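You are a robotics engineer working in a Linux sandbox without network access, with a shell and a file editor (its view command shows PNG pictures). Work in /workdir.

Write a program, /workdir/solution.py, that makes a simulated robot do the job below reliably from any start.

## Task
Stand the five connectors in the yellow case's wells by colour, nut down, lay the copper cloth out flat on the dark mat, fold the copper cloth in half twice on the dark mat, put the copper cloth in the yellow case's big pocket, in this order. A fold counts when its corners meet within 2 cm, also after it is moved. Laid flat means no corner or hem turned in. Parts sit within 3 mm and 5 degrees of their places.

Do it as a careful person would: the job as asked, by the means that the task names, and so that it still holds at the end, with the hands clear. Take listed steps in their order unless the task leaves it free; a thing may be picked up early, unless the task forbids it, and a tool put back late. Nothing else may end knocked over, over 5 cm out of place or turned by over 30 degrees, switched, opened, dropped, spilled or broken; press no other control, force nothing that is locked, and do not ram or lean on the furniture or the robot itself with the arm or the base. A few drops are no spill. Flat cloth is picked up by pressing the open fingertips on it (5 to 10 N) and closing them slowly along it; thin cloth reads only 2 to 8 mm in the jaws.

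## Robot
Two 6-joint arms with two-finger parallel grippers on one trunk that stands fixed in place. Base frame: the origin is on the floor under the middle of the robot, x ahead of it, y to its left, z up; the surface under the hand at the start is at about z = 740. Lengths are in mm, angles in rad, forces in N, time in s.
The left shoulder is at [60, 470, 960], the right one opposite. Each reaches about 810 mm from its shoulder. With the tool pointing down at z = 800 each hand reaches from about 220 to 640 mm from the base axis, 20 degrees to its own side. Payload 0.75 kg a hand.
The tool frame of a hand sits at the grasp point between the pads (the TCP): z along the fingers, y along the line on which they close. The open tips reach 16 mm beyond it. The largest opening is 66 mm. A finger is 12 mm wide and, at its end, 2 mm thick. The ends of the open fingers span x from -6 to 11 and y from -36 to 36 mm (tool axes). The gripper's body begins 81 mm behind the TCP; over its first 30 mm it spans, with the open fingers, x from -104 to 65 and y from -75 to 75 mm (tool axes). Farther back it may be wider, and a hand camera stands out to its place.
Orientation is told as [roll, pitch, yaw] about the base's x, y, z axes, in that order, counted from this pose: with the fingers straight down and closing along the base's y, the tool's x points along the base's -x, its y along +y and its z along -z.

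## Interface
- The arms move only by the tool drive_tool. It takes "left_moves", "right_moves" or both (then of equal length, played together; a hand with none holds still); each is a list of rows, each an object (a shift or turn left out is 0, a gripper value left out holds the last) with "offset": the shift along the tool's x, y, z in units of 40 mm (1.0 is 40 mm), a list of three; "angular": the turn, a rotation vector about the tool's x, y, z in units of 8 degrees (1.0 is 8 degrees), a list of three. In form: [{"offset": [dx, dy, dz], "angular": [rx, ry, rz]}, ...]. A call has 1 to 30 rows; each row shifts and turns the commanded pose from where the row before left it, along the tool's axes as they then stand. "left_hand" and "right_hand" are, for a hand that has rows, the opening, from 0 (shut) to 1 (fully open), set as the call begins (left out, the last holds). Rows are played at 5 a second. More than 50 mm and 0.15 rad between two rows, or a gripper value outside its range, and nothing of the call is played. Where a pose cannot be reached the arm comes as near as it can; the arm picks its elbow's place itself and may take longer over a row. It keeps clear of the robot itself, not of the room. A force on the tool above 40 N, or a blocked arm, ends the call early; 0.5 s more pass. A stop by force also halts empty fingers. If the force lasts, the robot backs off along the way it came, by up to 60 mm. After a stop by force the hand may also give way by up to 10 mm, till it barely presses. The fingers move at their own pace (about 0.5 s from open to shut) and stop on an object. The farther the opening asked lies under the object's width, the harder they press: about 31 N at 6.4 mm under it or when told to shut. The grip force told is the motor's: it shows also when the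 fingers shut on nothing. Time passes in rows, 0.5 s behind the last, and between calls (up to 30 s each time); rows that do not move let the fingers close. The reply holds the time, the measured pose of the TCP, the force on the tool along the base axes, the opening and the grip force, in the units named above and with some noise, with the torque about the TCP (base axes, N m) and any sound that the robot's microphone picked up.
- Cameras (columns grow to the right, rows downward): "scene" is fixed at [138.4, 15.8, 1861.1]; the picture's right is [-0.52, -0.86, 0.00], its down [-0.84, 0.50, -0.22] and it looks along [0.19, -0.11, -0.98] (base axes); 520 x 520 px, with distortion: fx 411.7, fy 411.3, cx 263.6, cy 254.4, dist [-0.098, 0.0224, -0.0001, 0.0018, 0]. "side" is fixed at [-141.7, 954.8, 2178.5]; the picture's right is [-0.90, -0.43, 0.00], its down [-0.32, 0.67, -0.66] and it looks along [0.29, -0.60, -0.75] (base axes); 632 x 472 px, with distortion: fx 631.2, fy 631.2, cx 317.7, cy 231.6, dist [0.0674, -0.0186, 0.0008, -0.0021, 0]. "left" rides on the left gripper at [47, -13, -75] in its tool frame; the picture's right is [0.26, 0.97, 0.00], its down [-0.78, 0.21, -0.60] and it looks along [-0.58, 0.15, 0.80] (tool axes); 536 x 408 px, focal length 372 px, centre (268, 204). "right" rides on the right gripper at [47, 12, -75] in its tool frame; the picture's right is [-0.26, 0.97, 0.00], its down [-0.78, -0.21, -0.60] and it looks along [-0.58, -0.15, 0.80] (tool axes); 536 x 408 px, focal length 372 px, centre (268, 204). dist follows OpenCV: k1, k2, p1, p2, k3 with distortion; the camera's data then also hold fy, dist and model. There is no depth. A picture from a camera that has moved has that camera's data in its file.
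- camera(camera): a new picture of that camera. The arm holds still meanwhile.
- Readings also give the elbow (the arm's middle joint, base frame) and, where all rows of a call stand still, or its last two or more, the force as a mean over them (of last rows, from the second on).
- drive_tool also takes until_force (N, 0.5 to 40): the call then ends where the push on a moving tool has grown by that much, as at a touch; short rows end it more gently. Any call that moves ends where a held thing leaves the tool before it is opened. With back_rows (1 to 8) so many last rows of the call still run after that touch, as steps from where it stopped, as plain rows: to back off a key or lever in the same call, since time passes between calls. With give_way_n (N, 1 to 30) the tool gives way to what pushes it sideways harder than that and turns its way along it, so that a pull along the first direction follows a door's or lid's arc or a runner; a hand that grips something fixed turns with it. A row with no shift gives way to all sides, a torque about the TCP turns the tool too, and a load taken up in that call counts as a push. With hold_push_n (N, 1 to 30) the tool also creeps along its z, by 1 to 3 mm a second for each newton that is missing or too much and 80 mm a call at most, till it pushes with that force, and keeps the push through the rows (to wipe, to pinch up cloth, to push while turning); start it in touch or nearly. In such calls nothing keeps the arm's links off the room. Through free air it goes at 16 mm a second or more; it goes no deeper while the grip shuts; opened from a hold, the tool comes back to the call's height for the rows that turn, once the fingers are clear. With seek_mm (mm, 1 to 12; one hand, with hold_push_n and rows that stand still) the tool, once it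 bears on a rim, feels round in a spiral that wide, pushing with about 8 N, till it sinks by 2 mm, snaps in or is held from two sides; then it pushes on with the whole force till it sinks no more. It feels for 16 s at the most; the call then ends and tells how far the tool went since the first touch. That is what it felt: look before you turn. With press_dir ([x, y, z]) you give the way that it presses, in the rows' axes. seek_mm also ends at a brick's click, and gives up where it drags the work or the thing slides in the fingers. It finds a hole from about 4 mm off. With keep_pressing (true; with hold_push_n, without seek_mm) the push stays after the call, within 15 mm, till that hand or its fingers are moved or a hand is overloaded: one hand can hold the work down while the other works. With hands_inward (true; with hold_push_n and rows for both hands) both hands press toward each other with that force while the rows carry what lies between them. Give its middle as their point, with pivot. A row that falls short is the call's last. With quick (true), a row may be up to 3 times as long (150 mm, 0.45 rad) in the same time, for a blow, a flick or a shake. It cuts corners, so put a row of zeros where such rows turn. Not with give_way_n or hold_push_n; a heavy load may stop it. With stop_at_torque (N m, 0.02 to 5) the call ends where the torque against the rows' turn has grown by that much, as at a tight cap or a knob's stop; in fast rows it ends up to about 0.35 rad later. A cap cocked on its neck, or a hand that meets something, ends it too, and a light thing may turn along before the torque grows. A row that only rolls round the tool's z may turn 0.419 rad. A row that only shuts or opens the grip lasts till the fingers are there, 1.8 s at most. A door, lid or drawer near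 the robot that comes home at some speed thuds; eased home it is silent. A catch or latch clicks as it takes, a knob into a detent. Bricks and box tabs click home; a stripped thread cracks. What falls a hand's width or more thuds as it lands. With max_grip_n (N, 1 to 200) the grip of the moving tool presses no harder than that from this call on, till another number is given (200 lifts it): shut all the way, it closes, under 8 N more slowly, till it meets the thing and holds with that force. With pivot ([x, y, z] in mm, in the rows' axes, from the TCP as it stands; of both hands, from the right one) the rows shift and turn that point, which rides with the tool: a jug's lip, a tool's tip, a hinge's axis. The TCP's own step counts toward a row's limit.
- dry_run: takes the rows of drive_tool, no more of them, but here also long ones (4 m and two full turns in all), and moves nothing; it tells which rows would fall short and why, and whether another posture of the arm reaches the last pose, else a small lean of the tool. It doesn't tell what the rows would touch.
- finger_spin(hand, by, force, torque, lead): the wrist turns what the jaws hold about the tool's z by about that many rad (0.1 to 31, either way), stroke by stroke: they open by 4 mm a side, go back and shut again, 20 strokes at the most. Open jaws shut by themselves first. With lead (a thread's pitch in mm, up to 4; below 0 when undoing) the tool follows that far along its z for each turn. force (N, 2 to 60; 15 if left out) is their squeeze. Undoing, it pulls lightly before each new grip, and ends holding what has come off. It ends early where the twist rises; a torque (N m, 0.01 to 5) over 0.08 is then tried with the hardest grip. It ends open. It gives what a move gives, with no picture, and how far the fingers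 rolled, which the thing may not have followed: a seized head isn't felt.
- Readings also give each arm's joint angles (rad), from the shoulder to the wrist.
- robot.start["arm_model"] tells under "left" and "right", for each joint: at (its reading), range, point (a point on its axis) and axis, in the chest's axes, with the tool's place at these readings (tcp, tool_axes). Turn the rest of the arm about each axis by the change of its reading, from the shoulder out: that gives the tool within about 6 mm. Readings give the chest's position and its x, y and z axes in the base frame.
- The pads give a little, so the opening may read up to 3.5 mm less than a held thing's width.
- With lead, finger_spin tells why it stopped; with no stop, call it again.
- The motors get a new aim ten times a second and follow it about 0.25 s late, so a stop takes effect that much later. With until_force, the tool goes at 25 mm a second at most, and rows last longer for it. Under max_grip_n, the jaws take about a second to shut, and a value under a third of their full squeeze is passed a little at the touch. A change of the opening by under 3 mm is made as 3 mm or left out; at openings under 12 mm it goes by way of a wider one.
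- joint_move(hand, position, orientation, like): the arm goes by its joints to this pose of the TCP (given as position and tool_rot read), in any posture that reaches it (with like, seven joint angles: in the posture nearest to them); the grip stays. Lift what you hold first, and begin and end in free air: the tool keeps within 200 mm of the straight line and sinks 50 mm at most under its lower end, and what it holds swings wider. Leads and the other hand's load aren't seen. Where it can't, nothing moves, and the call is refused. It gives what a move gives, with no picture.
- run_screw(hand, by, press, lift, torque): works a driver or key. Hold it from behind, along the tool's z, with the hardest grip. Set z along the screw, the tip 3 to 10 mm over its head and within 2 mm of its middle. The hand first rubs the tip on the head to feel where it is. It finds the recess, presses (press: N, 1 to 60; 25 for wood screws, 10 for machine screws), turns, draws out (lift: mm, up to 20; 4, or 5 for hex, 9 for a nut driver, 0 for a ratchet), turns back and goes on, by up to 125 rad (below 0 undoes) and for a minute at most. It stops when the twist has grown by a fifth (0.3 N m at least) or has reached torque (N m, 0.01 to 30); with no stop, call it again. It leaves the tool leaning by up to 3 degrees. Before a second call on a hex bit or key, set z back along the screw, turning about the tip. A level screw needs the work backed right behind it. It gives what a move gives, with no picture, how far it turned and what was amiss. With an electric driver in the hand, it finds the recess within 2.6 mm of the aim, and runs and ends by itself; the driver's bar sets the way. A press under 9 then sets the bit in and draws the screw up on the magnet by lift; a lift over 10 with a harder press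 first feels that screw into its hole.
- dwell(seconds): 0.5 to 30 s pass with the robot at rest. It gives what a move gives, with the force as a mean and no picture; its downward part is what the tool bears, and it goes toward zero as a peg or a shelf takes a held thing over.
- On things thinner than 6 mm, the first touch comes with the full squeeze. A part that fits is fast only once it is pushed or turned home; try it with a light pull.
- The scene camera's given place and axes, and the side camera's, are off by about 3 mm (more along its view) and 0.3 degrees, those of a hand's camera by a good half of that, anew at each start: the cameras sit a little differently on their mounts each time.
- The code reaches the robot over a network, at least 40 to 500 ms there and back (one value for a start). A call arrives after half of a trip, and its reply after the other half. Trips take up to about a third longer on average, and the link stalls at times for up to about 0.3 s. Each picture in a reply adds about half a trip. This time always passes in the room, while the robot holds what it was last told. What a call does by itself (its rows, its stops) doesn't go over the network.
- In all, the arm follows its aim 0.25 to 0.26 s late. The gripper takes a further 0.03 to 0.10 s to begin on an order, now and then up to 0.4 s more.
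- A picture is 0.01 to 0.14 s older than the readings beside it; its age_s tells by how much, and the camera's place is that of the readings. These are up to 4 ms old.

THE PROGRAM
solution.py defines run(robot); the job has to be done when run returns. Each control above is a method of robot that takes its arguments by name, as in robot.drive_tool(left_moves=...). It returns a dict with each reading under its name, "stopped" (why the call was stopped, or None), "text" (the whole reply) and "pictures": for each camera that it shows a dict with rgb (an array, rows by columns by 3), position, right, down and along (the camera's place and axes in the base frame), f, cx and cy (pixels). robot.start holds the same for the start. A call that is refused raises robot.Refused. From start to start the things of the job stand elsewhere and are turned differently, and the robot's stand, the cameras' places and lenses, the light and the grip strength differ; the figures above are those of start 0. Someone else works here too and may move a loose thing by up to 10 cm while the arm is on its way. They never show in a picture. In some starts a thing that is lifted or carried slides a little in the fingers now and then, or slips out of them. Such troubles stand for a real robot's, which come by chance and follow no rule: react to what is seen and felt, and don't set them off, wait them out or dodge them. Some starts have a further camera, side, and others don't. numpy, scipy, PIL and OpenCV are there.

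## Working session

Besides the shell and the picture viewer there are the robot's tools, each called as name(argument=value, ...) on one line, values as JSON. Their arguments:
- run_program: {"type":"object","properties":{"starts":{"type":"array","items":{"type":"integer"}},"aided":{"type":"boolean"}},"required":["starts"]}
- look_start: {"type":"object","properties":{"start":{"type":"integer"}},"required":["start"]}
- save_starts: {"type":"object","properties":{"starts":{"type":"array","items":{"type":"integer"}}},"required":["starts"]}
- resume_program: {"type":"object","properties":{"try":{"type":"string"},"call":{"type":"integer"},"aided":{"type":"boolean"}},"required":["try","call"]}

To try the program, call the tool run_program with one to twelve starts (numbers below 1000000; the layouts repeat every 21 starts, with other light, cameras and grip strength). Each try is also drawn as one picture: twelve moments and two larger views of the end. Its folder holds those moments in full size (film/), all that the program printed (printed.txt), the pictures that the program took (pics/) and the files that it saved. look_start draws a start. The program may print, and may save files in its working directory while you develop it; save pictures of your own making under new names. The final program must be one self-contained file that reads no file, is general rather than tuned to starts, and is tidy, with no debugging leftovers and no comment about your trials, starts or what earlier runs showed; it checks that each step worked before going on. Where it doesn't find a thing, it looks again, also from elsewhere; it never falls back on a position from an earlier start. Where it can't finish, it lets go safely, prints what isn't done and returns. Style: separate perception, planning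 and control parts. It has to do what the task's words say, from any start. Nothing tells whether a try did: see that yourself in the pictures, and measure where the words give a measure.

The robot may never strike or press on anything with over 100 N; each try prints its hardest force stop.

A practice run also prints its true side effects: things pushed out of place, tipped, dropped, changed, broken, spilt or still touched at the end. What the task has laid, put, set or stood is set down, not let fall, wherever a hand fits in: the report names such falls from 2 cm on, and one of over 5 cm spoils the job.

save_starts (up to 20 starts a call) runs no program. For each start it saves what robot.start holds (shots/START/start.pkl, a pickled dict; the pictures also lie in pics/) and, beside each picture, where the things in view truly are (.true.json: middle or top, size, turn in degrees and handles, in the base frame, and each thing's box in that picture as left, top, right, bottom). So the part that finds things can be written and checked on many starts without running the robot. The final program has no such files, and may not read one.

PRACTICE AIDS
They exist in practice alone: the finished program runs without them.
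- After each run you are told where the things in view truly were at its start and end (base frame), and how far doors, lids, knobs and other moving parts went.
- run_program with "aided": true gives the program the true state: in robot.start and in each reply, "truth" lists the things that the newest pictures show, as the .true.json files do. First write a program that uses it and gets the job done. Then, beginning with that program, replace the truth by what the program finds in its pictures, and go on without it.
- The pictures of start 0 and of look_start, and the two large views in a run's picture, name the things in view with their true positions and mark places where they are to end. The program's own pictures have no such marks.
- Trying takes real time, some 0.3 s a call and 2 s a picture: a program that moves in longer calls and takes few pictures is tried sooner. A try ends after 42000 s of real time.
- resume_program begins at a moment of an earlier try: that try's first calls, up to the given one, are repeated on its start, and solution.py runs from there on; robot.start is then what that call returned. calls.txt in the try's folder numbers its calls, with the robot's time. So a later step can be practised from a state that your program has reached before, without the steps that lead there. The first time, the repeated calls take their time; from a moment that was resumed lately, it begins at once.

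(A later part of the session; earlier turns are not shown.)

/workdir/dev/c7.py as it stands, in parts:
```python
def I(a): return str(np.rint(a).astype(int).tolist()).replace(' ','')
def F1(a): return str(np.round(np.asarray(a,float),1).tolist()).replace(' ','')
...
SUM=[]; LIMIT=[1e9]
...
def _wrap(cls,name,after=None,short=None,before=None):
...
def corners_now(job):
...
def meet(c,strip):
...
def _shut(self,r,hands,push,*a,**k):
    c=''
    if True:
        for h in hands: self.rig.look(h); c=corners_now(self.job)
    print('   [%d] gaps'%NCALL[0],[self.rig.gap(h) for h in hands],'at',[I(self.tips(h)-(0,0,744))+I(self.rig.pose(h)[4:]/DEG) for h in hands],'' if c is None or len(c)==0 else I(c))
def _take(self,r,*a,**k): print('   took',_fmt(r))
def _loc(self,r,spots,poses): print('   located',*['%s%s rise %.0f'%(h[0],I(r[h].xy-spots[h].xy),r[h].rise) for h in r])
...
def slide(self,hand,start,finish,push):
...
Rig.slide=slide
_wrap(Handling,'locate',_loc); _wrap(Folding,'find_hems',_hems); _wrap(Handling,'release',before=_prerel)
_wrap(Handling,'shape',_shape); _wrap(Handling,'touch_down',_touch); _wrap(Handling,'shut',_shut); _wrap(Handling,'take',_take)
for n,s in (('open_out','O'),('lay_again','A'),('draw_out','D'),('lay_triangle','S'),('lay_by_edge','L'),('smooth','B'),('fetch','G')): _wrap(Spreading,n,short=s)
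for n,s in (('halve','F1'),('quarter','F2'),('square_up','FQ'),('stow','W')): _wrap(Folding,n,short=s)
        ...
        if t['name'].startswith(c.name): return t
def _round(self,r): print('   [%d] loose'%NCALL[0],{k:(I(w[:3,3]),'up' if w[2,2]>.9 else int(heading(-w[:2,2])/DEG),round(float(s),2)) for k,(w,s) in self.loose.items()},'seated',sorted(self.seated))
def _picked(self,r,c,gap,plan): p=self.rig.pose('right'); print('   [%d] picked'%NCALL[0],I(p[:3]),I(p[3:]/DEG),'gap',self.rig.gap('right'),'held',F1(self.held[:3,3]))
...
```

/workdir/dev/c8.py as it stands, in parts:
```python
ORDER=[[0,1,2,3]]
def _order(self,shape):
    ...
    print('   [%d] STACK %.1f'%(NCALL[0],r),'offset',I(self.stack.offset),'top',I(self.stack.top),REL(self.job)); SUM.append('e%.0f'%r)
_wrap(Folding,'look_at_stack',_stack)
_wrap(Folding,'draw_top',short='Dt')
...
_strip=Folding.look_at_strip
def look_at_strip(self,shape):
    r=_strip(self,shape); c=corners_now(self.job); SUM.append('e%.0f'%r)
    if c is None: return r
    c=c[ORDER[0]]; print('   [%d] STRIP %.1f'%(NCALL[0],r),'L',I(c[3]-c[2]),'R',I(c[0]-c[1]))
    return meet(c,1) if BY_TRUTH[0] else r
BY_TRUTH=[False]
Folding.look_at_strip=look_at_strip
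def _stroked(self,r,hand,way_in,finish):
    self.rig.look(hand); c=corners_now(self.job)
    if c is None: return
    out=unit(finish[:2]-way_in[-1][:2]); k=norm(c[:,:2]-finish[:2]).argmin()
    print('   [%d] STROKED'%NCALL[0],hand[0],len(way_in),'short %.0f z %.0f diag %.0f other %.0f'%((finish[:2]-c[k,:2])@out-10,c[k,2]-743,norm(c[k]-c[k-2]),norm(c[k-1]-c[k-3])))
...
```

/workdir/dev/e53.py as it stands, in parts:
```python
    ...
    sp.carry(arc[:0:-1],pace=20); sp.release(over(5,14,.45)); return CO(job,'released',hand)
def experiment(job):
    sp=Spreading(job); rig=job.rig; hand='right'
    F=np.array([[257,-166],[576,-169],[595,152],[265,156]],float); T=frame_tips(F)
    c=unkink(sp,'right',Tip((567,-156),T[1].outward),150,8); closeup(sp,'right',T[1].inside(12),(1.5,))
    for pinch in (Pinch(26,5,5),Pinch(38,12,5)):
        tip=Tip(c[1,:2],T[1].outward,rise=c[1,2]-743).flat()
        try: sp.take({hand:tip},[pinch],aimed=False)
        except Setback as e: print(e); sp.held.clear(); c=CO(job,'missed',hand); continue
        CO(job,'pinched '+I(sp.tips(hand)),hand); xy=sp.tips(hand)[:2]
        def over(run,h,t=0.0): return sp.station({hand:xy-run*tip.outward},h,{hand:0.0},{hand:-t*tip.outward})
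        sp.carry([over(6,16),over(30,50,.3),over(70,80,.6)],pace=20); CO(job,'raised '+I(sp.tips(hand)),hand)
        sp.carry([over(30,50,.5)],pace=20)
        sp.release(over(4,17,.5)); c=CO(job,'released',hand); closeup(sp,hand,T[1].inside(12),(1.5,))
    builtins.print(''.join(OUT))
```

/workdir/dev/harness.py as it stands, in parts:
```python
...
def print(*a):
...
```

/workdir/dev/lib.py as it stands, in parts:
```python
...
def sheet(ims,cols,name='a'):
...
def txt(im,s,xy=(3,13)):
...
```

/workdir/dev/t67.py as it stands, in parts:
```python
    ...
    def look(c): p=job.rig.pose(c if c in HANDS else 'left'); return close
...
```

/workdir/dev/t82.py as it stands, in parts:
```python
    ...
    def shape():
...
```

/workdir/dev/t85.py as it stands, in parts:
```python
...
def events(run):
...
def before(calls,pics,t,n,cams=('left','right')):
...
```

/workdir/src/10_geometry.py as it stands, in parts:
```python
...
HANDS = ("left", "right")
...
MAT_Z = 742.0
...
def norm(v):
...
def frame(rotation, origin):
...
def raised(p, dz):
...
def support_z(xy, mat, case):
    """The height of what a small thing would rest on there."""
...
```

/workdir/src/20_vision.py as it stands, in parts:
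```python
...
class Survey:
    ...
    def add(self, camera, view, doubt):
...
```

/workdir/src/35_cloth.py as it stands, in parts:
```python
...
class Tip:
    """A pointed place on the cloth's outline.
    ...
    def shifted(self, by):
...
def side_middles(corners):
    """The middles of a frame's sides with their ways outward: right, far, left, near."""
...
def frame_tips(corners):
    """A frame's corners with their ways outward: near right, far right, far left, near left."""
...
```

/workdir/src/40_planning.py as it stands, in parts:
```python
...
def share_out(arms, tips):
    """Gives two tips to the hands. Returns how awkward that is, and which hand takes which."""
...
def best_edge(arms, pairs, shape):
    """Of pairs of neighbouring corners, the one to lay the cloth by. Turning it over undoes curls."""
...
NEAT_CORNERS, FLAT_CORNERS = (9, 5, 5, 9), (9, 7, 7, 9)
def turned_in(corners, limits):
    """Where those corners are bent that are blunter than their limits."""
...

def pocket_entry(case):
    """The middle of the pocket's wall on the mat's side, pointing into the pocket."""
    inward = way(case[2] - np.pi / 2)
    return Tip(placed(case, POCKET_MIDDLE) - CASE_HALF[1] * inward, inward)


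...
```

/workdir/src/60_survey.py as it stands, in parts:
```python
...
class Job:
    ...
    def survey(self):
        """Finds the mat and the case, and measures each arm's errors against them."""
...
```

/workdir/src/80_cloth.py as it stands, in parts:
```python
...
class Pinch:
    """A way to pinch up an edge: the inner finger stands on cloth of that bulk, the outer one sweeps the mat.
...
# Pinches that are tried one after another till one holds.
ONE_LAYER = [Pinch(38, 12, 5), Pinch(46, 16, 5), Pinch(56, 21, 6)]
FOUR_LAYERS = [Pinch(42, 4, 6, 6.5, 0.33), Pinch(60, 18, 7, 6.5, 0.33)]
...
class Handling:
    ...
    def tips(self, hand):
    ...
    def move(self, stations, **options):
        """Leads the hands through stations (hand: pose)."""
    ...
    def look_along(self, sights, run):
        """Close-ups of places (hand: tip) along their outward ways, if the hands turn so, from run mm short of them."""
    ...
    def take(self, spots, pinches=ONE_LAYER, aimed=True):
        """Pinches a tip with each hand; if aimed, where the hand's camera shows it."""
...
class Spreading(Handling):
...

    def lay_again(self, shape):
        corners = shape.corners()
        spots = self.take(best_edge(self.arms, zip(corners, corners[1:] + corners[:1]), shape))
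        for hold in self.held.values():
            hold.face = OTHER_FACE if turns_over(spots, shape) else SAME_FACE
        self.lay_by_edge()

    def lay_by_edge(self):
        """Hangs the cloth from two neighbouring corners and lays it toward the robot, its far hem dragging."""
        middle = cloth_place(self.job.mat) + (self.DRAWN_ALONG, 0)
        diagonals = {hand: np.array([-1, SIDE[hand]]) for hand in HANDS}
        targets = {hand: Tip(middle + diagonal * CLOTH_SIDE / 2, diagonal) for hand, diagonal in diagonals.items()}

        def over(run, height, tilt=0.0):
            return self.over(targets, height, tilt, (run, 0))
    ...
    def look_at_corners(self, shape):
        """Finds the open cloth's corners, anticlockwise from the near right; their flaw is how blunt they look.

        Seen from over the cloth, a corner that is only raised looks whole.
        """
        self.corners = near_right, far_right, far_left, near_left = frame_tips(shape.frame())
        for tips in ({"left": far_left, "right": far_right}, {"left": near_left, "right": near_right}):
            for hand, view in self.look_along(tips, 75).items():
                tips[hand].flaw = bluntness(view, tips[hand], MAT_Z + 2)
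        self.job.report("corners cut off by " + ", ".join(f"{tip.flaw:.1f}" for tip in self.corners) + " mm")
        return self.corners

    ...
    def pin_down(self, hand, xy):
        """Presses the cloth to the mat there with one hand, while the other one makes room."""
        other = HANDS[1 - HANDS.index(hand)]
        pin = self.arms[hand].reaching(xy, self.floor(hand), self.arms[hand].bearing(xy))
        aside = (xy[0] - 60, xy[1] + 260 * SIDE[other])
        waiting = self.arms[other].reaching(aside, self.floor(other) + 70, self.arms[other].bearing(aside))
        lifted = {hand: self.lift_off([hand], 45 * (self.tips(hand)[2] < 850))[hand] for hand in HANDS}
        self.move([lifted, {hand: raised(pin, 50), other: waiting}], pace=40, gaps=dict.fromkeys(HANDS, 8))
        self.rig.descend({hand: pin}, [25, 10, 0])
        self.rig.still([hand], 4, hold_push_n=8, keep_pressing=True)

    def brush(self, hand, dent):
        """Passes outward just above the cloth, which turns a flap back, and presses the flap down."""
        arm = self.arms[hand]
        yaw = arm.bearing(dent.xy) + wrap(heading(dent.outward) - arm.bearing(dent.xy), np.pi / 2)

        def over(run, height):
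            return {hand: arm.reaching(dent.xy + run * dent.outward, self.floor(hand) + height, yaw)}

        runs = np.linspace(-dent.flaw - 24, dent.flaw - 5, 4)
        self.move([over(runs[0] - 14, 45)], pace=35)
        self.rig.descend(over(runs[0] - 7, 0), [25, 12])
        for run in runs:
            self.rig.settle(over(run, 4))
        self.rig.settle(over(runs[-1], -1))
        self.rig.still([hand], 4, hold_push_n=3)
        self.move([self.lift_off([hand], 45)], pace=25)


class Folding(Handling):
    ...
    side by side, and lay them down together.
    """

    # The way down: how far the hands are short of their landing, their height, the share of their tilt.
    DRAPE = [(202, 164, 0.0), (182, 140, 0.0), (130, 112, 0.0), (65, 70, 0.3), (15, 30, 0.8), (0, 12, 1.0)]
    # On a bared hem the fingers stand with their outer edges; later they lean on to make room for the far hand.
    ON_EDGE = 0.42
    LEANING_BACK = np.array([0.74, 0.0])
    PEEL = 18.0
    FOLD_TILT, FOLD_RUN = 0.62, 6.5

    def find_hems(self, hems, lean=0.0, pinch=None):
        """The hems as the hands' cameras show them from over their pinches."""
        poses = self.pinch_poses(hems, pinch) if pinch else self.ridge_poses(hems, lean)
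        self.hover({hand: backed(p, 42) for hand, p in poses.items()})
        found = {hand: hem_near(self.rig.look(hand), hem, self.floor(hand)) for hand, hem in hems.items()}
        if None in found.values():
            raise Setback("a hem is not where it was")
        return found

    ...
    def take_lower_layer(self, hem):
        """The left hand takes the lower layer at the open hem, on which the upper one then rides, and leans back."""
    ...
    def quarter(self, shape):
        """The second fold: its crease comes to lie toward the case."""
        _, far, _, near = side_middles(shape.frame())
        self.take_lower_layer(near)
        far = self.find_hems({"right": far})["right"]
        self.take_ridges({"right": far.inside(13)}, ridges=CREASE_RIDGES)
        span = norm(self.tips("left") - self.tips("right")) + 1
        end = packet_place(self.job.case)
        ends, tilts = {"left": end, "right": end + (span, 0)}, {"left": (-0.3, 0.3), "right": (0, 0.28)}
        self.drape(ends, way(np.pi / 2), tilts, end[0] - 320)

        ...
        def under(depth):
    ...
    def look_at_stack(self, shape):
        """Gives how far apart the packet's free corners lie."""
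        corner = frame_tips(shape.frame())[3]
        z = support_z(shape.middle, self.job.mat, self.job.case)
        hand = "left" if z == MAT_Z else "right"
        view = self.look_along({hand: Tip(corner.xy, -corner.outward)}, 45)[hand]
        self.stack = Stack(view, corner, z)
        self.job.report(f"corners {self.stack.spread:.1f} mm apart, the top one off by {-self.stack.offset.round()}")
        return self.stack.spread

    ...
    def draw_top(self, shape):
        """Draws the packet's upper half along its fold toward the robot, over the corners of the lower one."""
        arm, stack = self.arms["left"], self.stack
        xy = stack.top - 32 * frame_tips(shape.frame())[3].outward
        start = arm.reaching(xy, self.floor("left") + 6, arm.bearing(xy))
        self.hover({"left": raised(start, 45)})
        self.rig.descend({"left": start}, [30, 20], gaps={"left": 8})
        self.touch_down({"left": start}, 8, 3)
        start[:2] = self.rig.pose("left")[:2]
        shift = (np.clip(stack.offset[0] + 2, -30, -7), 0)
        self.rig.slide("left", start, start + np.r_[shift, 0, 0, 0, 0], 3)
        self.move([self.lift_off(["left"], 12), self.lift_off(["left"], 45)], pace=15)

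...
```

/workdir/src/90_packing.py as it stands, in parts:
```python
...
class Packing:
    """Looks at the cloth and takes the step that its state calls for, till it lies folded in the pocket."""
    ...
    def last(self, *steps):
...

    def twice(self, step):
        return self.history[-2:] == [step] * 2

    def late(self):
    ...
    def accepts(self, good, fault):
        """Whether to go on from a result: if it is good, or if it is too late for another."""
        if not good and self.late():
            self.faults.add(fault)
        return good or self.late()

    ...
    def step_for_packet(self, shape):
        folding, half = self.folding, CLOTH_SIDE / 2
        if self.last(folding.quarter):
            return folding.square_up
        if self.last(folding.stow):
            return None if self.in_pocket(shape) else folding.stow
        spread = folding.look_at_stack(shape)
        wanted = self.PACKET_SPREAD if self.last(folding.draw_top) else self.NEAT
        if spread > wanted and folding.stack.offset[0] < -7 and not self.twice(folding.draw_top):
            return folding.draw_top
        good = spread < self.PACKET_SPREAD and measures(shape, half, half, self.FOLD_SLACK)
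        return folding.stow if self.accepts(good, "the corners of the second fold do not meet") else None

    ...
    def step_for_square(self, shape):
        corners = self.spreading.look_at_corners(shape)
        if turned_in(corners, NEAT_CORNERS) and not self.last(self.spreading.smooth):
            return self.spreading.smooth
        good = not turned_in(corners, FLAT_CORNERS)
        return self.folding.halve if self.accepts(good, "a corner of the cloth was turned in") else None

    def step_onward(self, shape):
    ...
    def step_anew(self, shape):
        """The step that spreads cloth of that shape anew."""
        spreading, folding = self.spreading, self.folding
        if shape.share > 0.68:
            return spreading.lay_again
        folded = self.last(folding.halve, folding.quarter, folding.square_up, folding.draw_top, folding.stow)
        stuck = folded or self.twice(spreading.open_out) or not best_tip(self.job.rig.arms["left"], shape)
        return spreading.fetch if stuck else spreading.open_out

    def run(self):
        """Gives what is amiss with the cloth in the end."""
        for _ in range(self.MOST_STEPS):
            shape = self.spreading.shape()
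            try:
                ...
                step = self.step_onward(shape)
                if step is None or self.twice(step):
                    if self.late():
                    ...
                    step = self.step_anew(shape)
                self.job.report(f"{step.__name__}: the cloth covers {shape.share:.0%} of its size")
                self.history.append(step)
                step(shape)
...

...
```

```bash
cd /workdir/runs; for d in 065_*; do echo "== $d"; sed -e 's/: the cloth covers/ /; s/ of its size//; s/corners cut off by/cut/; s/ mm//g; s/ s: / /; s/corners //; s/ apart//; s/, the top one off by//' $d/printed.txt | tr -s ' ' | tr '\n' '|' | cut -c1-2300; echo; done
```

```text
== 065_start132
 87 seat white| 125 seat blue| 156 seat orange| 192 seat red| 225 seat green| 268 open_out 21%| 440 lay_again 94%| 502 cut 1.6, 0.5, 2.1, 2.3| 502 halve 100%| 567 5.0 and 8.4| 567 quarter 52%| 646 square_up 26%| 684 19.5 [17. -9.]| 684 draw_top 27%| 705 13.8 [ -2. -12.]| 705 stow 26%| 750 8.3 [ 3. -8.]| 753 done|

== 065_start133
 80 seat white| 135 seat blue| 175 seat orange| 214 seat red| 232 the hand was stopped on its way| 311 seat green| 440 the green connector does not go into its well| 486 stand_up red| 520 stand_up red| 548 stand_up red| 578 stand_up red| 607 stand_up red| 635 stand_up red| 664 stand_up red| 697 stand_up red| 726 stand_up red| 754 stand_up red| 783 stand_up red| 789 the red connector is not where it was| 828 stand_up green| 862 stand_up green| 900 stand_up green| 930 stand_up green| 947 the hand was stopped on its way| 977 stand_up red| 1016 open_out 17%| 1149 lay_again 99%| 1216 cut 11.6, 0.9, 1.0, 2.1| 1216 smooth 97%| 1245 lay_again 99%| 1299 lay_again 101%| 1352 lay_again 100%| 1407 lay_again 100%| 1461 lay_again 96%| 1514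 lay_again 101%| 1567 lay_again 97%| 1620 not done: the green connector is not in its well; the red connector is not in its well; the cloth does not lie folded twice in the pocket|

== 065_start134
 92 seat white| 131 seat blue| 172 seat orange| 207 seat red| 244 seat green| 286 open_out 19%| 420 lay_again 74%| 474 lay_again 71%| 540 cut 1.6, 0.5, 3.3, 1.6| 540 halve 102%| 586 2.3 and 5.7| 586 quarter 53%| 665 square_up 26%| 704 23.3 [ 5. -22.]| 704 fetch 26%| 746 open_out 40%| 872 lay_again 83%| 926 lay_again 95%| 991 cut 0.7, 8.9, 1.6, 0.6| 991 smooth 103%| 1032 cut 0.8, 9.0, 1.2, 0.5| 1032 lay_again 104%| 1099 cut 9.9, 2.2, 0.5, 6.4| 1099 smooth 102%| 1140 cut 7.0, 2.0, 0.5, 5.9| 1140 halve 103%| 1205 9.7 and 21.9| 1205 fetch 53%| 1249 open_out 28%| 1386 cut 11.7, 5.2, 0.5, 2.0| 1386 smooth 103%| 1442 cut 6.7, 2.1, 0.0, 1.4| 1442 halve 105%| 1490 7.7 and 20.5| 1490 fetch 54%| 1536 open_out 28%| 1660 not done: the cloth does not lie folded twice in the pocket|

== 065_start135
 92 seat white| 129 seat blue| 188 seat orange| 235 seat red| 251 the hand was stopped on its way| 262 seat green| 310 seat red| 362 open_out 22%| 513 open_out 48%| 656 cut 0.5, 0.5, 9.7, 0.5| 656 smooth 103%| 701 cut 0.4, 0.0, 3.5, -0.0| 701 halve 103%| 749 16.0 and 3.1| 749 fetch 53%| 798 open_out 30%| 910 stopped in row 5 (right hand): the held thing left the tool; the commanded pose is now the measured one| 922 open_out 40%| 1096 the way is blocked| 1106 fetch 62%| 1152 open_out 37%| 1282 lay_again 82%| 1348 cut 15.8, 0.3, 2.9, 2.1| 1348 smooth 102%| 1391 cut 11.5, 0.5, 3.0, 2.4| 1391 lay_again 103%| 1459 cut 2.0, 3.3, 3.9, 15.6| 1459 smooth 102%| 1502 cut 2.9, 3.6, 3.5, 10.2| 1502 lay_again 104%| 1570 cut 15.1, 1.0, 4.7, 2.0| 1570 smooth 104%| 1614 cut 11.2, 0.4, 4.1, 2.5| 1614 halve 103%| 1663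 15.2 and 5.7| 1663 quarter 53%| 1743 square_up 26%| 1784 24.7 [ -1. -22.]| 1784 stow 26%| 1832 23.8 [ -3. -22.]| 1836 not done: a corner of the cloth was turned in; the of the first fold do not meet; the corners of the second fold do not meet|

== 065_start136
 104 seat white| 159 seat blue| 207 seat orange| 252 seat red| 297 seat green| 358 open_out 20%| 524 cut 2.5, 10.1, 1.0, 1.7| 524 smooth 100%| 573 cut 2.6, 12.9, 0.9, 1.7| 573 lay_again 101%| 649 cut 3.1, 12.4, 0.5, 1.4| 649 smooth 103%| 698 cut 3.0, 13.1, 0.9, 1.8| 698 lay_again 103%| 772 cut 2.6, 13.1, 1.0, 5.6| 772 smooth 103%| 822 cut 2.9, 12.1, 0.4, 5.5| 822 lay_again 105%| 901 cut 8.8, 0.5, 9.5, 5.5| 901 smooth 103%| 951 cut 8.9, 0.0, 7.5, 4.2| 951 lay_again 103%| 1028 cut 1.6, 8.4, 3.3, 11.4| 1028 smooth 103%| 1101 cut 2.6, 5.9, 3.4, 2.5| 1101 halve 103%| 1153 14.6 and 6.4| 1153 quarter 53%| 1244 square_up 27%| 1289 24.2 [22. -9.]| 1289 draw_top 27%| 1318 15.8 [ 7. -14.]| 1318 stow 26%| 1372 15.5 [11. -9.]| 1376 done|

== 065_start137
 88 seat white| 123 seat blue| 166 seat orange| 200 seat red| 235 seat green| 276 open_out 20%| 416 cut 0.0, 15.3, 0.6, 3.8| 416 smooth 101%| 458 cut 0.5, 13.1, 0.8, 2.7| 458 lay_again 102%| 523 cut 19.1, 0.0, 6.7, 4.3| 523 smooth 102%| 585 cut 5.9, 0.4, 5.4, 5.1| 585 halve 103%| 648 21.5 and 16.1| 648 fetch 53%| 691 open_out 30%| 843 cut 1.8, 1.6, 1.3, 11.5| 843 smooth 100%| 883 cut 0.8, 0.9, 1.1, 11.9| 883 lay_again 102%| 946 cut 7.2, 0.0, 5.0, 4.7| 946 smooth 103%| 987 cut 2.4, 0.0, 26.6, 4.1| 987 lay_again 100%| 1049 cut 12.7, 0.4, 4.4, 0.9| 1049 smooth 104%| 1089 cut 21.5, 0.0, 5.8, 2.2| 1089 lay_again 101%| 1154 cut 0.5, 8.1, 0.5, 12.0| 1154 smooth 102%| 1214 cut 0.1, 1.1, 0.0, 11.5| 1214 lay_again 104%| 1278 cut 0.7, -0.0, 9.1, 5.2| 1278 smooth 102%| 1319 cut 1.6, 0.5,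 0.7, 4.9| 1319 halve 104%| 1366 7.2 and 3.5| 1366 quarter 52%| 1441 square_up 27%| 1479 24.7 [21. -0.]| 1479 draw_top 27%| 1500 17.2 [ -2. -16.]| 1500 fetch 28%| 1540 open_out 32%| 1683 not done: the cloth does not lie folded twice in the pocket|

== 065_start138
 88 seat white| 128 seat blue| 142 the hand was stopped on its way| 164 seat orange| 200 seat red| 234 seat green| 283 seat blue| 325 open_out 19%| 503 open_out 48%| 574 no second corner shows| 580 fetch 32%| 621 open_out 50%| 691 no second corner shows| 696 open_out 29%| 831 cut 8.9, 0.9, 0.0, 0.8| 831 halve 104%| 875 13.1 and 3.7| 875 quarter 53%| 948 square_up 27%| 986 38.7 [21. 1.]| 986 draw_top 27%| 1008 20.1 [ 5. -19.]| 1008 fetch 26%| 1047 open_out 27%| 1166 lay_again 79%| 1209 the way is blocked| 1220 open_out 55%| 1342 lay_again 90%| 1391 lay_again 93%| 1456 lay_again 100%| 1518 cut 9.7, 1.5, 6.7, 3.9| 1518 smooth 103%| 1580 cut 1.9, 1.7, 5.9, 2.8| 1580 halve 102%| 1624 11.0 and 4.7| 1624 quarter 53%| 1698 square_up 27%| 1735 20.5 [17. -6.]| 1735 draw_top 26%| 1758 18.8 [ -5. -10.]| 1758 stow 26%| 1804 9.1 [-1. -8.]| 1807 not done: the of the second fold do not meet|

== 065_start139
 101 seat white| 151 seat blue| 189 seat orange| 230 seat red| 271 seat green| 335 open_out 19%| 479 lay_again 95%| 551 cut 9.4, 1.7, 0.5, 3.0| 551 smooth 103%| 597 cut 6.5, 1.4, 0.0, 3.4| 597 halve 104%| 649 10.5 and 10.3| 649 quarter 54%| 737 square_up 27%| 780 19.3 [ -1. -15.]| 780 fetch 27%| 829 open_out 31%| 981 cut 0.1, 7.5, 0.5, 0.8| 981 smooth 102%| 1029 cut 0.0, 0.2, 0.0, 0.8| 1029 halve 104%| 1081 8.7 and 3.1| 1081 quarter 54%| 1170 square_up 28%| 1209 fetch 26%| 1259 open_out 16%| 1505 lay_again 85%| 1576 cut 3.0, 0.7, 10.9, 0.3| 1576 smooth 103%| 1624 cut 3.6, 0.2, 14.2, 0.3| 1624 halve 104%| 1674 3.5 and 6.1|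 1674 quarter 53%| 1766 square_up 27%| 1810 21.9 [ 18. -12.]| 1810 draw_top 27%| 1837 14.0 [ 7. -12.]| 1837 stow 27%| 1890 14.5 [ 7. -13.]| 1894 not done: a corner of the cloth was turned in|

== 065_start140
 86 seat white| 124 seat blue| 158 seat orange| 195 seat red| 236 seat green| 284 open_out 18%| 424 cut 2.0, 8.8, 1.3, 10.2| 424 smooth 102%| 486 cut 2.4, 1.7, 0.8, 16.6| 486 lay_again 101%| 549 cut 14.5, 0.0, 8.4, 4.1| 549 smooth 101%| 610 cut 10.6, 0.0, 1.5, 2.0| 610 lay_again 103%| 673 cut 0.5, 2.4, 1.4, 3.1| 673 halve 104%| 718 5.0 and 6.2| 718 quarter 53%| 798 square_up 27%| 837 17.1 [15. -6.]| 837 draw_top 27%| 860 8.6 [ 7. -2.]| 860 stow 27%| 904 10.1 [ 9. -4.]| 907 done|

== 065_start141
 104 seat white| 128 the hand was stopped on its way| 152 seat blue| 207 seat orange| 250 seat red| 296 seat green| 345 seat white| 362 the hand was stopped on its way| 441 seat white| 441 the white connector is out of reach| 522 seat white| 522 the white connector is out of reach| 603 seat white| 603 the white connector is out of reach| 618 seat white| 618 the white connector is out of reach| 705 open_out 19%| 893 cut 2.2, 13.6, 1.2, 0.4| 893 smooth 103%| 943 cut 3.4, 15.0, 0.8, 0.8| 943 lay_again 104%| 1017 cut 3.3, 8.0, 0.5, 0.4| 1017 smooth 104%| 1065 cut 3.4, 13.3, 0.9, 0.0| 1065 lay_again 105%| 1138 cut 3.1, 8.5, 0.8, 14.5| 1138 smooth 102%| 1209 cut 2.2, 4.7, 0.8, 15.9| 1209 lay_again 104%| 1285 cut 14.0, 0.5, 5.7, 1.3| 1285 smooth 103%| 1357 cut 7.9, 0.0, 11.1, 0.7| 1357 lay_again 104%| 1433 cut 1.5, 4.0, 0.3, 10.1| 1433 smooth 103%| 1480 cut 0.9, 2.8, 0.0, 0.5| 1480 halve 105%| 1534 2.6 and 15.6| 1534 fetch 54%| 1604 not done: the white connector is not in its well; the cloth does not lie folded twice in the pocket|

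== 065_start142
 89 seat white| 137 seat blue| 176 seat orange| 212 seat red| 253 seat green| 292 open_out 18%| 486 lay_again 84%| 538 lay_again 87%| 590 lay_again 99%| 653 cut 0.8, 4.6, 6.3, 2.0| 653 smooth 104%| 695 cut 0.3, 4.3, 15.3, 2.2| 695 lay_again 97%| 760 cut 10.9, 5.5, 4.7, 5.7| 760 smooth 104%| 814 cut 10.8, 3.2, 3.3, 3.6| 814 lay_again 104%| 878 cut 2.4, 0.8, 0.4, 8.9| 878 halve 103%| 922 18.7 and 5.5| 922 fetch 52%| 983 open_out 35%| 1117 cut 11.7, 0.3, 5.3, 0.7| 1117 smooth 103%| 1178 cut 1.5, 0.3, 0.0, 1.0| 1178 halve 103%| 1223 7.9 and 6.4| 1223 quarter 53%| 1299 square_up 26%| 1337 11.0 [ 6. -9.]| 1337 stow 27%| 1383 7.9 [ 4. -7.]| 1386 done|

== 065_start143
 88 seat white| 124 seat blue| 163 seat orange| 204 seat red| 237 seat green| 278 open_out 18%| 416 cut 2.6, 1.3, 2.9, 1.5| 416 halve 103%| 460 8.7 and 3.9| 460 quarter 53%| 536 square_up 27%| 574 14.2 [13. -3.]| 574 draw_top 27%| 596 7.9 [7. 2.]| 596 stow 27%| 642 7.1 [ 6. -1.]| 645 done|
```

```bash
cd /workdir/dev; cat t85.py; cat t86.py t87.py | head -80; cat tile.py; cat lib.py
```

```text
from lib import *
import re
def events(run):
    d='/workdir/runs/'+run
    calls=[l.split() for l in open(d+'/calls.txt')]; calls=[(int(c[0]),float(c[1]),c[3]) for c in calls if c and c[0].isdigit()]
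    fs=sorted([f for f in glob.glob(d+'/pics/*.png') if not os.path.basename(f).startswith('000')],key=lambda f:int(os.path.basename(f).split('_')[0]))
    ks=[c[0] for c in calls if c[2]=='camera']; pics=dict(zip(ks[-len(fs):],fs))
    ev=[]
    for l in open(d+'/printed.txt'):
        m=re.match(r'\s*(\d+) s: (.*)',l)
        if m: ev.append((int(m[1]),m[2]))
    return calls,pics,ev
def before(calls,pics,t,n,cams=('left','right')):
    ks=[k for k,tt,c in calls if tt<=t+1.1 and c=='camera' and k in pics and pics[k].split('_')[-1][:-4] in cams]
    return [pics[k] for k in ks[-n:]]
def load(f):
    p=json.load(open(f[:-4]+'.json')); p['rgb']=cv2.imread(f)[:,:,::-1]; return View(p,None)
if __name__=='__main__':
    ims=[]
    for run in sys.argv[1:]:
        calls,pics,ev=events('065_start'+run)
        for i,(t,s) in enumerate(ev):
            if s.startswith('corners cut'):
                vals=[float(x) for x in re.findall(r'[\d.]+',s)]
                fs=before(calls,pics,t,4); prev=ev[i-1][1][:6]
                for f,k in zip([fs[3],fs[1],fs[0],fs[2]],range(4)):
                    im=cv2.imread(f)[:,:,::-1].astype(float)
                    m=(im[...,0]>1.25*im[...,2])&(im[...,0]>1.15*im[...,1])&(im[...,0]>50); m[:,:170]=0; m[:,370:]=0; m[:40]=0
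                    m=ndimage.binary_opening(m,np.ones((3,3))); lab,n=ndimage.label(m); m=lab==np.bincount(lab[lab>0]).argmax() if n else m
                    ys,xs=np.nonzero(m); j=ys.argmin() if len(ys) else 0
                    c=(xs[ys<ys[j]+3].mean(),ys[j]+45) if len(ys) else (268,150)
                    ims.append(txt(crop(im*1.3,c,75,1),f'{run} {prev} {"NR FR FL NL".split()[k]} {vals[k]:.0f}'))
    sheet(ims,8)
from t85 import *
calls,pics,ev=events('065_start136'); ims=[]
for t in (524,901):
    for f in before(calls,pics,t,4): ims.append(txt(cv2.resize(cv2.imread(f)[:,:,::-1]*1.2,None,fx=.6,fy=.6),os.path.basename(f)))
sheet(ims,4)
from t85 import *
ims=[]
for run in sys.argv[1:]:
    calls,pics,ev=events('065_start'+run)
    for i,(t,s) in enumerate(ev):
        if s.startswith('corners cut'):
            vals=[float(x) for x in re.findall(r'[\d.]+',s)]
            fs=before(calls,pics,t+1,4); prev=ev[i-1][1][:6]
            if len(set(f[-8:] for f in fs[::2]))>1 or 'left' not in fs[0]: fs=before(calls,pics,t+2,4)
            for f,k in zip([fs[3],fs[1],fs[0],fs[2]],range(4)):
                if vals[k]<4.5: continue
                im=cv2.imread(f)[:,:,::-1].astype(float)
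                m=(im[...,0]>1.4*im[...,1])&(im[...,0]>50)
                m=ndimage.binary_opening(m,np.ones((3,3))); lab,n=ndimage.label(m); m=lab==np.bincount(lab[lab>0]).argmax() if n else m
                ys,xs=np.nonzero(m); sc=ys+xs*[.8,0,0,-.8][k]; j=sc>sc.max()-4
                c=(xs[j].mean()-[15,0,0,-15][k],ys[j].mean()-18)
                ims.append(txt(crop(im*1.5,c,50,1.5),f'{run} {prev[:4]} {"NR FR FL NL".split()[k]} {vals[k]:.0f}'))
sheet(ims,9)
import sys,cv2,numpy as np,os
# tile.py out cols scale files...
out,cols,sc=sys.argv[1],int(sys.argv[2]),float(sys.argv[3]); fs=sys.argv[4:]
ims=[]
for f in fs:
    im=cv2.imread(f); im=cv2.resize(im,None,fx=sc,fy=sc,interpolation=cv2.INTER_AREA if sc<1 else cv2.INTER_CUBIC)
    cv2.putText(im,os.path.basename(f)[:-4][:22],(3,14),0,0.45,(0,255,255),1); ims.append(im)
H=max(i.shape[0] for i in ims);W=max(i.shape[1] for i in ims)
ims=[np.pad(i,((0,H-i.shape[0]),(0,W-i.shape[1]),(0,0))) for i in ims]
while len(ims)%cols: ims.append(np.zeros((H,W,3),np.uint8))
cv2.imwrite(out,np.vstack([np.hstack(ims[i:i+cols]) for i in range(0,len(ims),cols)]))
import glob,json,pickle,time,sys,os
exec(''.join(open(f).read() for f in sorted(glob.glob('/workdir/src/*.py'))))
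from u import truth
np.set_printoptions(suppress=True,precision=2,linewidth=200)
def views(run,only=None):
    run='/workdir/runs/'+run; V=pickle.load(open(run+'/log.pkl','rb'))['views']
    fs=[f for f in sorted(glob.glob(run+'/pics/*.png'),key=lambda f:int(os.path.basename(f).split('_')[0])) if not os.path.basename(f).startswith('000')][-len(V):]
    out=[]
    for f,d in zip(fs,V):
        assert d['camera'] in f,(f,d['camera'])
        if only and not only(d): continue
        p=json.load(open(f[:-4]+'.json')); p['rgb']=cv2.imread(f)[:,:,::-1]; v=View(p,d['tone']); v.frame=d['frame']; v.tool=d['tool']; v.joints=d['joints']; v.gap=d['gap']; v.info=d; v.file=f; v.call=d['call']; v.camera=d['camera']; out.append(v)
    return out
def state(run,call):
    return pickle.loads(pickle.load(open('/workdir/runs/'+run+'/log.pkl','rb'))['check'][call])
def sheet(ims,cols,name='a'):
    ims=[i if i.ndim==3 else np.dstack([i]*3) for i in ims]; ims=[np.clip(i,0,255).astype(np.uint8) for i in ims]
    H=max(i.shape[0] for i in ims)+2;W=max(i.shape[1] for i in ims)+2
    ims=[np.pad(i,((0,H-i.shape[0]),(0,W-i.shape[1]),(0,0))) for i in ims]
    while len(ims)%cols: ims.append(np.zeros((H,W,3),np.uint8))
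    cv2.imwrite(f'/workdir/pics/{name}.png',np.vstack([np.hstack(ims[i:i+cols]) for i in range(0,len(ims),cols)])[:,:,::-1])
def txt(im,s,xy=(3,13)):
    im=np.ascontiguousarray(np.clip(im,0,255).astype(np.uint8)); cv2.putText(im,str(s),xy,0,.45,(255,255,0),1); return im
def ortho(v,plan,z=742):
    return v.sample(v.rgb,v.project(at_height(plan.xy,z)))
def up(im): return np.ascontiguousarray(np.swapaxes(im,0,1)[::-1,::-1])
PAL=np.array([(70,80,100),(150,110,60),(230,200,0),(255,0,0),(255,130,0),(0,60,255),(0,200,0),(255,160,170),(255,255,255),(0,0,0),(90,0,90)],np.uint8)
def crop(im,px,r,s=1):
    o=cv2.getRectSubPix(np.clip(im,0,255).astype(np.uint8),(2*r,2*r),tuple(float(a) for a in px)); return cv2.resize(o,None,fx=s,fy=s,interpolation=cv2.INTER_NEAREST)
def overlay(v,o,r=75,s=3,centre=None):
    px=v.project(o.points); c=np.rint(px.mean(0) if centre is None else centre); im=crop(v.rgb*1.4,c-.5,r,s); ok=o.agreeing(v)
    for p,k in zip(px,ok): cv2.circle(im,tuple(np.rint((p-c+r+.5)*s-.5).astype(int)),1,(0,255,255) if k else (255,0,255),-1)
    return im
```

```bash
cd /workdir/dev; cat > t91.py <<'E'
from t85 import *
ims=[]
for run in range(132,144):
    calls,pics,ev=events('065_start%d'%run)
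    for t,s in ev:
        if 'the top one off' in s:
            f=before(calls,pics,t+1,1)[0]; im=cv2.imread(f)[:,:,::-1].astype(float)
            m=(im[...,0]>1.4*im[...,1])&(im[...,0]>50); g=150/np.median(im[...,0][m])
            ims.append(txt(cv2.resize(im[70:330,120:420]*g,None,fx=.85,fy=.85,interpolation=cv2.INTER_AREA),f'{run} {t} '+s.split()[1]+s.split('by')[1]))
sheet(ims,6)
E
python3 t91.py
```

```text
(no output)
```

View /workdir/pics/a.png

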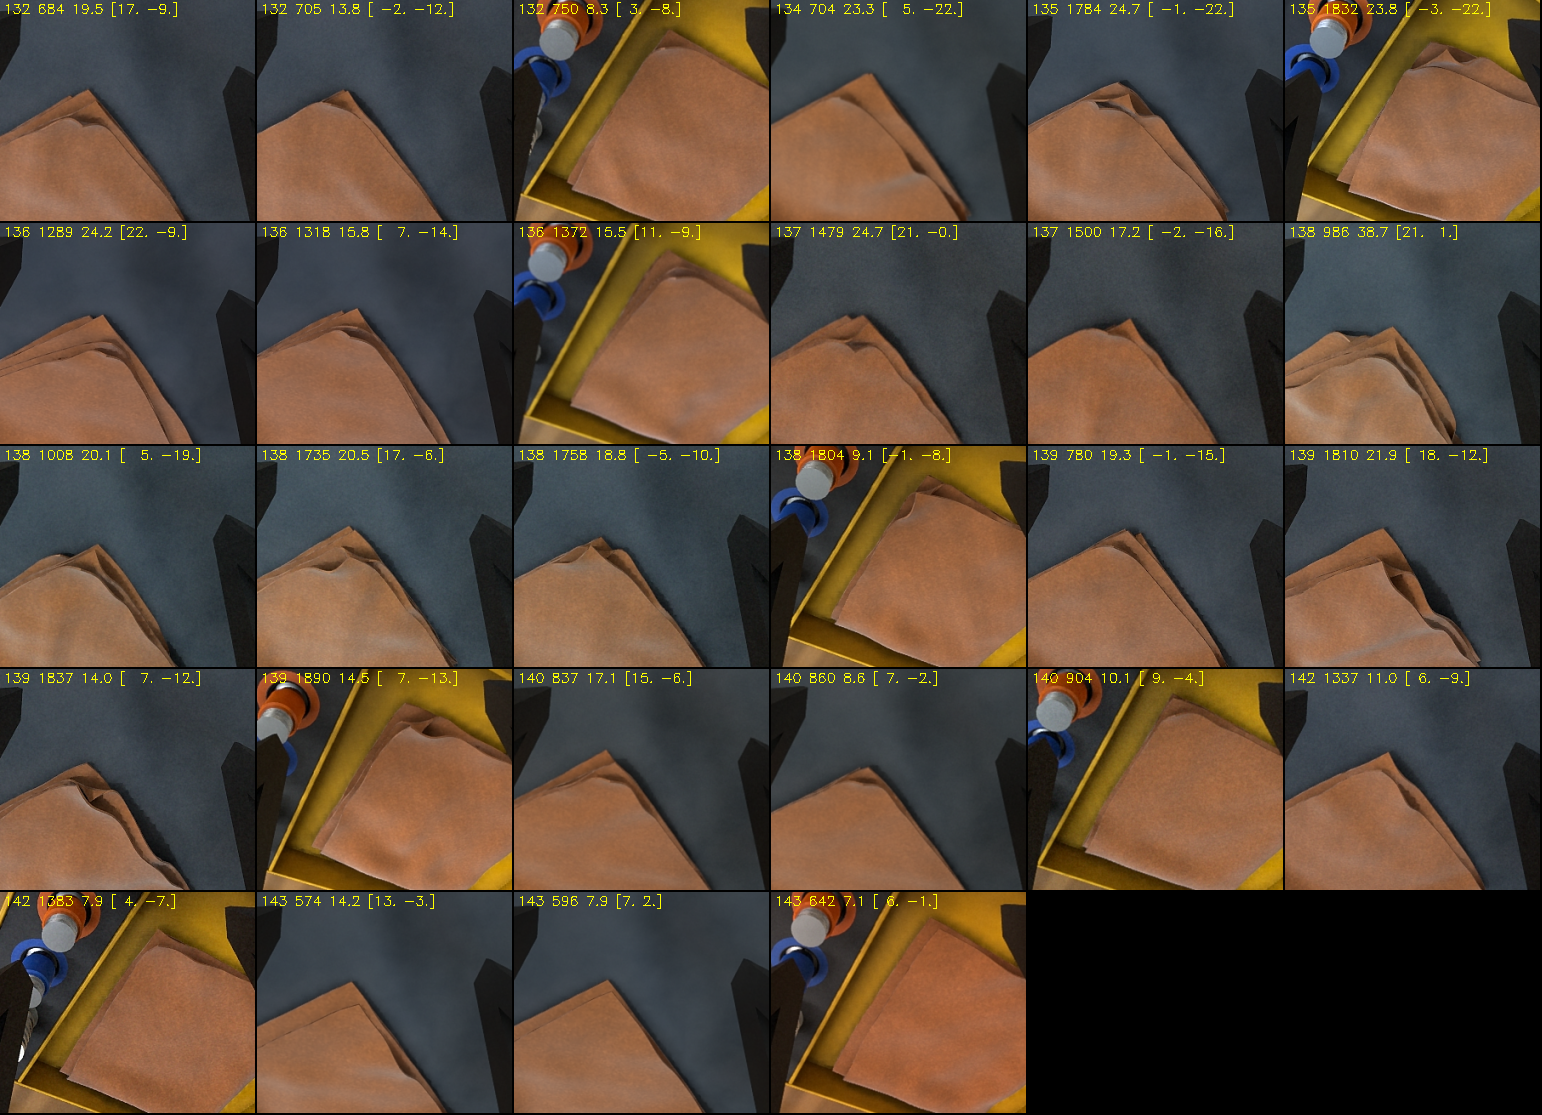

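```bash
cd /workdir/src; python3 - <<'E'
import re
def sub(f,a,b):
    s=open(f).read(); assert s.count(a)==1,(f,a,s.count(a)); open(f,'w').write(s.replace(a,b))
c='80_cloth.py'
sub(c,"ONE_LAYER = [Pinch(38, 12, 5), Pinch(46, 16, 5), Pinch(56, 21, 6)]","ONE_LAYER = [Pinch(26, 5, 5), Pinch(38, 12, 5), Pinch(52, 19, 6)]")
sub(c,'''    def lay_again(self, shape):
        corners = shape.corners()
        spots = self.take(best_edge(self.arms, zip(corners, corners[1:] + corners[:1]), shape))
''','''    def lay_again(self, shape):
        corners = shape.corners()
        self.lay_by(best_edge(self.arms, zip(corners, corners[1:] + corners[:1]), shape), shape)

    def lay_by_near_edge(self, shape):
        self.lay_by(share_out(self.arms, sorted(shape.corners(), key=lambda tip: tip.xy[0])[:2])[1], shape)

    def turn_over(self, shape):
        """Lays the cloth by its far corners, which brings up what was turned under."""
        self.lay_by(share_out(self.arms, sorted(shape.corners(), key=lambda tip: tip.xy[0])[2:])[1], shape)

    def lay_by(self, corners, shape):
        spots = self.take(corners)
''')
sub(c,'''self.move([lifted, {hand: raised(pin, 50), other: waiting}], pace=40, gaps=dict.fromkeys(HANDS, 8))''','''self.move([lifted, {hand: raised(pin, 50), other: waiting}], pace=40, gaps={hand: 8, other: 0})''')
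sub(c,"runs = np.linspace(-dent.flaw - 24, dent.flaw - 5, 4)","runs = np.linspace(-dent.flaw - 24, dent.flaw - 3, 4)")
sub(c,'''        """Draws the packet's upper half along its fold toward the robot, over the corners of the lower one."""''','''        """Draws the packet's top corner, and the upper half with it, over the corners that show under it."""''')
sub(c,'''        shift = (np.clip(stack.offset[0] + 2, -30, -7), 0)
        self.rig.slide("left", start, start + np.r_[shift, 0, 0, 0, 0], 3)''','''        self.rig.slide("left", start, start + np.r_[top_shift(stack), 0, 0, 0, 0], 3)''')
sub(c,'''        _, far, _, near = side_middles(shape.frame())
        self.take_lower_layer(near)
        far = self.find_hems({"right": far})["right"]''','''        _, far, _, near = side_middles(shape.frame())
        self.take_lower_layer(near.shifted((0, self.SKEW)))
        far = self.find_hems({"right": far.shifted((0, -self.SKEW))})["right"]''')
sub(c,'''    PEEL = 18.0
''','''    PEEL = 18.0
    # The upper half tends to land too far from the robot; the ends of the second crease are set against that.
    SKEW = 2.0
''')
p='40_planning.py'
sub(p,'''def pocket_entry(case):''','''def top_shift(stack):
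    """How far to draw the packet's top corner: toward the robot, and away from the fold, which gives less."""
    return np.array([np.clip(stack.offset[0] + 2, -30, 0), np.clip(0.7 * (stack.offset[1] - 3), 0, 12)])


def pocket_entry(case):''')
k='90_packing.py'
sub(k,'''        if spread > wanted and folding.stack.offset[0] < -7 and not self.twice(folding.draw_top):
            return folding.draw_top''','''        if spread > wanted and norm(top_shift(folding.stack)) > 5 and not self.thrice(folding.draw_top):
            return folding.draw_top''')
sub(k,"wanted = self.PACKET_SPREAD if self.last(folding.draw_top) else self.NEAT","wanted = self.NEAT + 2 * self.repeats(folding.draw_top)")
sub(k,"not self.thrice(folding.draw_top)","self.repeats(folding.draw_top) < 3")
sub(k,'''    def twice(self, step):
        return self.history[-2:] == [step] * 2
''','''    def repeats(self, step):
        """How many times running that step has just been taken."""
        return len(list(itertools.takewhile(lambda taken: taken == step, reversed(self.history))))
''')
sub(k,"self.twice(spreading.open_out)","self.repeats(spreading.open_out) > 1")
sub(k,"if step is None or self.twice(step):","if step is None or self.repeats(step) > 2:")
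sub(k,'''        corners = self.spreading.look_at_corners(shape)
        if turned_in(corners, NEAT_CORNERS) and not self.last(self.spreading.smooth):
            return self.spreading.smooth
        good = not turned_in(corners, FLAT_CORNERS)
        return self.folding.halve if self.accepts(good, "a corner of the cloth was turned in") else None
''','''        spreading = self.spreading
        corners = spreading.look_at_corners(shape)
        if turned_in(corners, NEAT_CORNERS) and not self.last(spreading.smooth):
            return spreading.smooth
        bent = turned_in(corners, FLAT_CORNERS)
        if self.accepts(not bent, "a corner of the cloth was turned in"):
            return self.folding.halve
        return spreading.turn_over if any(dent.outward[0] > 0 for dent in bent) else spreading.lay_by_near_edge
''')
sub(k,'''        if not good and self.late():
            self.faults.add(fault)
''','''        self.faults.discard(fault)
        if not good and self.late():
            self.faults.add(fault)
''')
E
cd ../dev; python3 - <<'E'
s=open('c7.py').read()
s=s.replace("def _round(self,r):","def _round(self,r,*a):").replace("('lay_again','A'),","('lay_again','A'),('lay_by_near_edge','An'),('turn_over','At'),")
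s=s.replace("""    if True:
        for h in hands: self.rig.look(h); c=corners_now(self.job)""","""    if isinstance(self,Spreading):
        self.rig.look(list(hands)[0]); c=corners_now(self.job)""").replace("'' if c is None or len(c)==0 else I(c))\ndef _take","'' if c is None or len(c)==0 else I(c))\ndef _take")
s=s.replace("_wrap(Handling,'release',before=_prerel)","pass")
open('c7.py','w').write(s)
s=open('c8.py').read()
s=s[s.index('ORDER=[[0'):s.index('def _stroked')]
s=s.replace("_wrap(Folding,'look_at_stack',_stack)","""def _above(self,tips,z=MAT_Z):
    for h,v in self.look_along({h:Tip(t.xy,-t.outward) for h,t in tips.items()},-35).items(): print('   [%d] ABOVE'%NCALL[0],h,F1(tips[h].xy),F1(tips[h].outward*100))
def _prestack(self,shape):
    if support_z(shape.middle,self.job.mat,self.job.case)==MAT_Z: _above(self,{'left':frame_tips(shape.frame())[3]})
_wrap(Folding,'look_at_stack',_stack,before=_prestack)""")
s=s.replace("    r=_strip(self,shape);","    t=frame_tips(shape.frame()); _above(self,{'left':t[3],'right':t[0]}); r=_strip(self,shape);")
s=s.replace("return meet(c,1) if BY_TRUTH[0] else r","return meet(c,1)-5 if BY_TRUTH[0] else r")
open('c8.py','w').write(s)
open('e60.py','w').write('''def experiment(job):
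    LIMIT[0]=760; BY_TRUTH[0]=True
    v=int(abs(job.rig.readings['left_position'][0])*10+abs(job.rig.readings['right_position'][1])*10)%2
    if v: ONE_LAYER[0]=Pinch(32,8,5)
    SUM.append('V%d'%v)
    try:
        job.survey(); print('mat',job.mat,'case',job.case)
        SUM.append('END%d'%len(Packing(job).run()))
    except TimeUp: SUM.append('TIME')
    finally: builtins.print(*SUM,'t%d'%job.rig.readings['clock'])
''')
E
python3 lint.py; cat t82.py; timeout 500 python3 t82.py 2>&1 | tail -30
```

```text
unused local a set_tone
unused local b set_tone
unused local along box
unused local pixels best_camera_turn
unused local normals best_camera_turn
unused local ring silhouette
unused local well find
unused local stations __init__
unused local box corners
unused local middles side_middles
unused local cloth __init__
unused local pivot holding_poses
unused local chest __init__
unused local height descend
unused local bearing put_in
unused local inward locate
unused local shift let_go
unused local turns let_go
unused local height let_go
unused local corner open_out
unused local half lay_triangle
unused local middle lay_triangle
unused local middle lay_by_edge
unused local shift over
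unused local half halve
attrs? set()
long lines 0 of 2622
# whole-flow dry run with a kinematic stand-in and saved pictures
from t67 import *
import lib
for run in ['060_start85','060_start87','060_start89','060_start90']:
    V=views(run); sc=[v for v in V if v.camera=='scene']; S=[(v,Shape.seen_in(v)) for v in sc]; S=[(v,s) for v,s in S if s]
    flat=[s for v,s in S if s.share>.95][-1]; pk=[(v,s) for v,s in S if .22<s.share<.3 and v.call>150]; strip=[s for v,s in S if .45<s.share<.55]; print([(lib.side_lengths(s.frame()).round(),lib.measures(s,160,320,13)) for s in strip]); strip=[s for s in strip if lib.measures(s,160,320,13)]
    if not strip: continue
    strip=strip[-1]
    job,rows=fake(run,pk[0][0].call); close=[v for v in V if v.camera=='left'][-1]
    job.rig.look=lambda c:close; job.find_landmarks=lambda:job.park(*HANDS); lib.hem_near=lambda v,h,z:h; lib.lies_at=lambda *a:False
    lib.tip_in_space=lambda a,b,t,z,s:t; lib.tip_near=lambda v,t,z,s:t
    bl=iter([6,2,10,3, 8,2,3,3, 6,2,10,3, 2,2,2,2]+[1]*999); lib.bluntness=lambda *a:np.float64(next(bl))
    sp=iter([5,9,25,20,12,18, 20,20, 5,5,12,12,12]+[5]*99)
    class St:
        def __init__(s,v,c,z): s.spread=np.float64(next(sp)); s.offset=np.array([-s.spread,1.]); s.top=c.xy
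    lib.Stack=St
    job.rig.robot.Refused=KeyError
    P=Packing(job); print('=====',run,job.mat[:2].round())
    def shape():
        job.park(*[h for h in HANDS if h not in job.held]); n=P.history[-1].__name__ if P.history else 'smooth'
        return {'smooth':flat,'lay_again':flat,'open_out':flat,'halve':strip,'quarter':pk[0][1],'square_up':pk[1][1],'draw_top':pk[1][1],'stow':pk[-1][1],'fetch':flat}[n]
    P.spreading.shape=shape
    print(P.run())
[(array([225., 410., 269., 101.]), np.False_), (array([168., 323., 165., 336.]), np.True_), (array([279., 164., 337., 362.]), np.False_), (array([267., 420., 301.,  91.]), np.False_)]
===== 060_start85 [432. -28.]
  316 s: corners cut off by 3.0, 2.0, 6.0, 10.0 mm
  316 s: smooth: the cloth covers 102% of its size
  316 s: corners cut off by 3.0, 2.0, 8.0, 3.0 mm
  316 s: turn_over: the cloth covers 102% of its size
Traceback (most recent call last):
  File "/workdir/dev/t82.py", line 23, in <module>
    print(P.run())
          ~~~~~^^
  File "<string>", line 2588, in run
  File "/workdir/dev/t82.py", line 21, in shape
    return {'smooth':flat,'lay_again':flat,'open_out':flat,'halve':strip,'quarter':pk[0][1],'square_up':pk[1][1],'draw_top':pk[1][1],'stow':pk[-1][1],'fetch':flat}[n]
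           ~~~~~~~~~~~~~~~~~~~~~~~~~~~~~~~~~~~~~~~~~~~~~~~~~~~~~~~~~~~~~~~~~~~~~~~~~~~~~~~~~~~~~~~~~~~~~~~~~~~~~~~~~~~~~~~~~~~~~~~~~~~~~~~~~~~~~~~~~~~~~~~~~~~~~~~~^^^
KeyError: 'turn_over'
```

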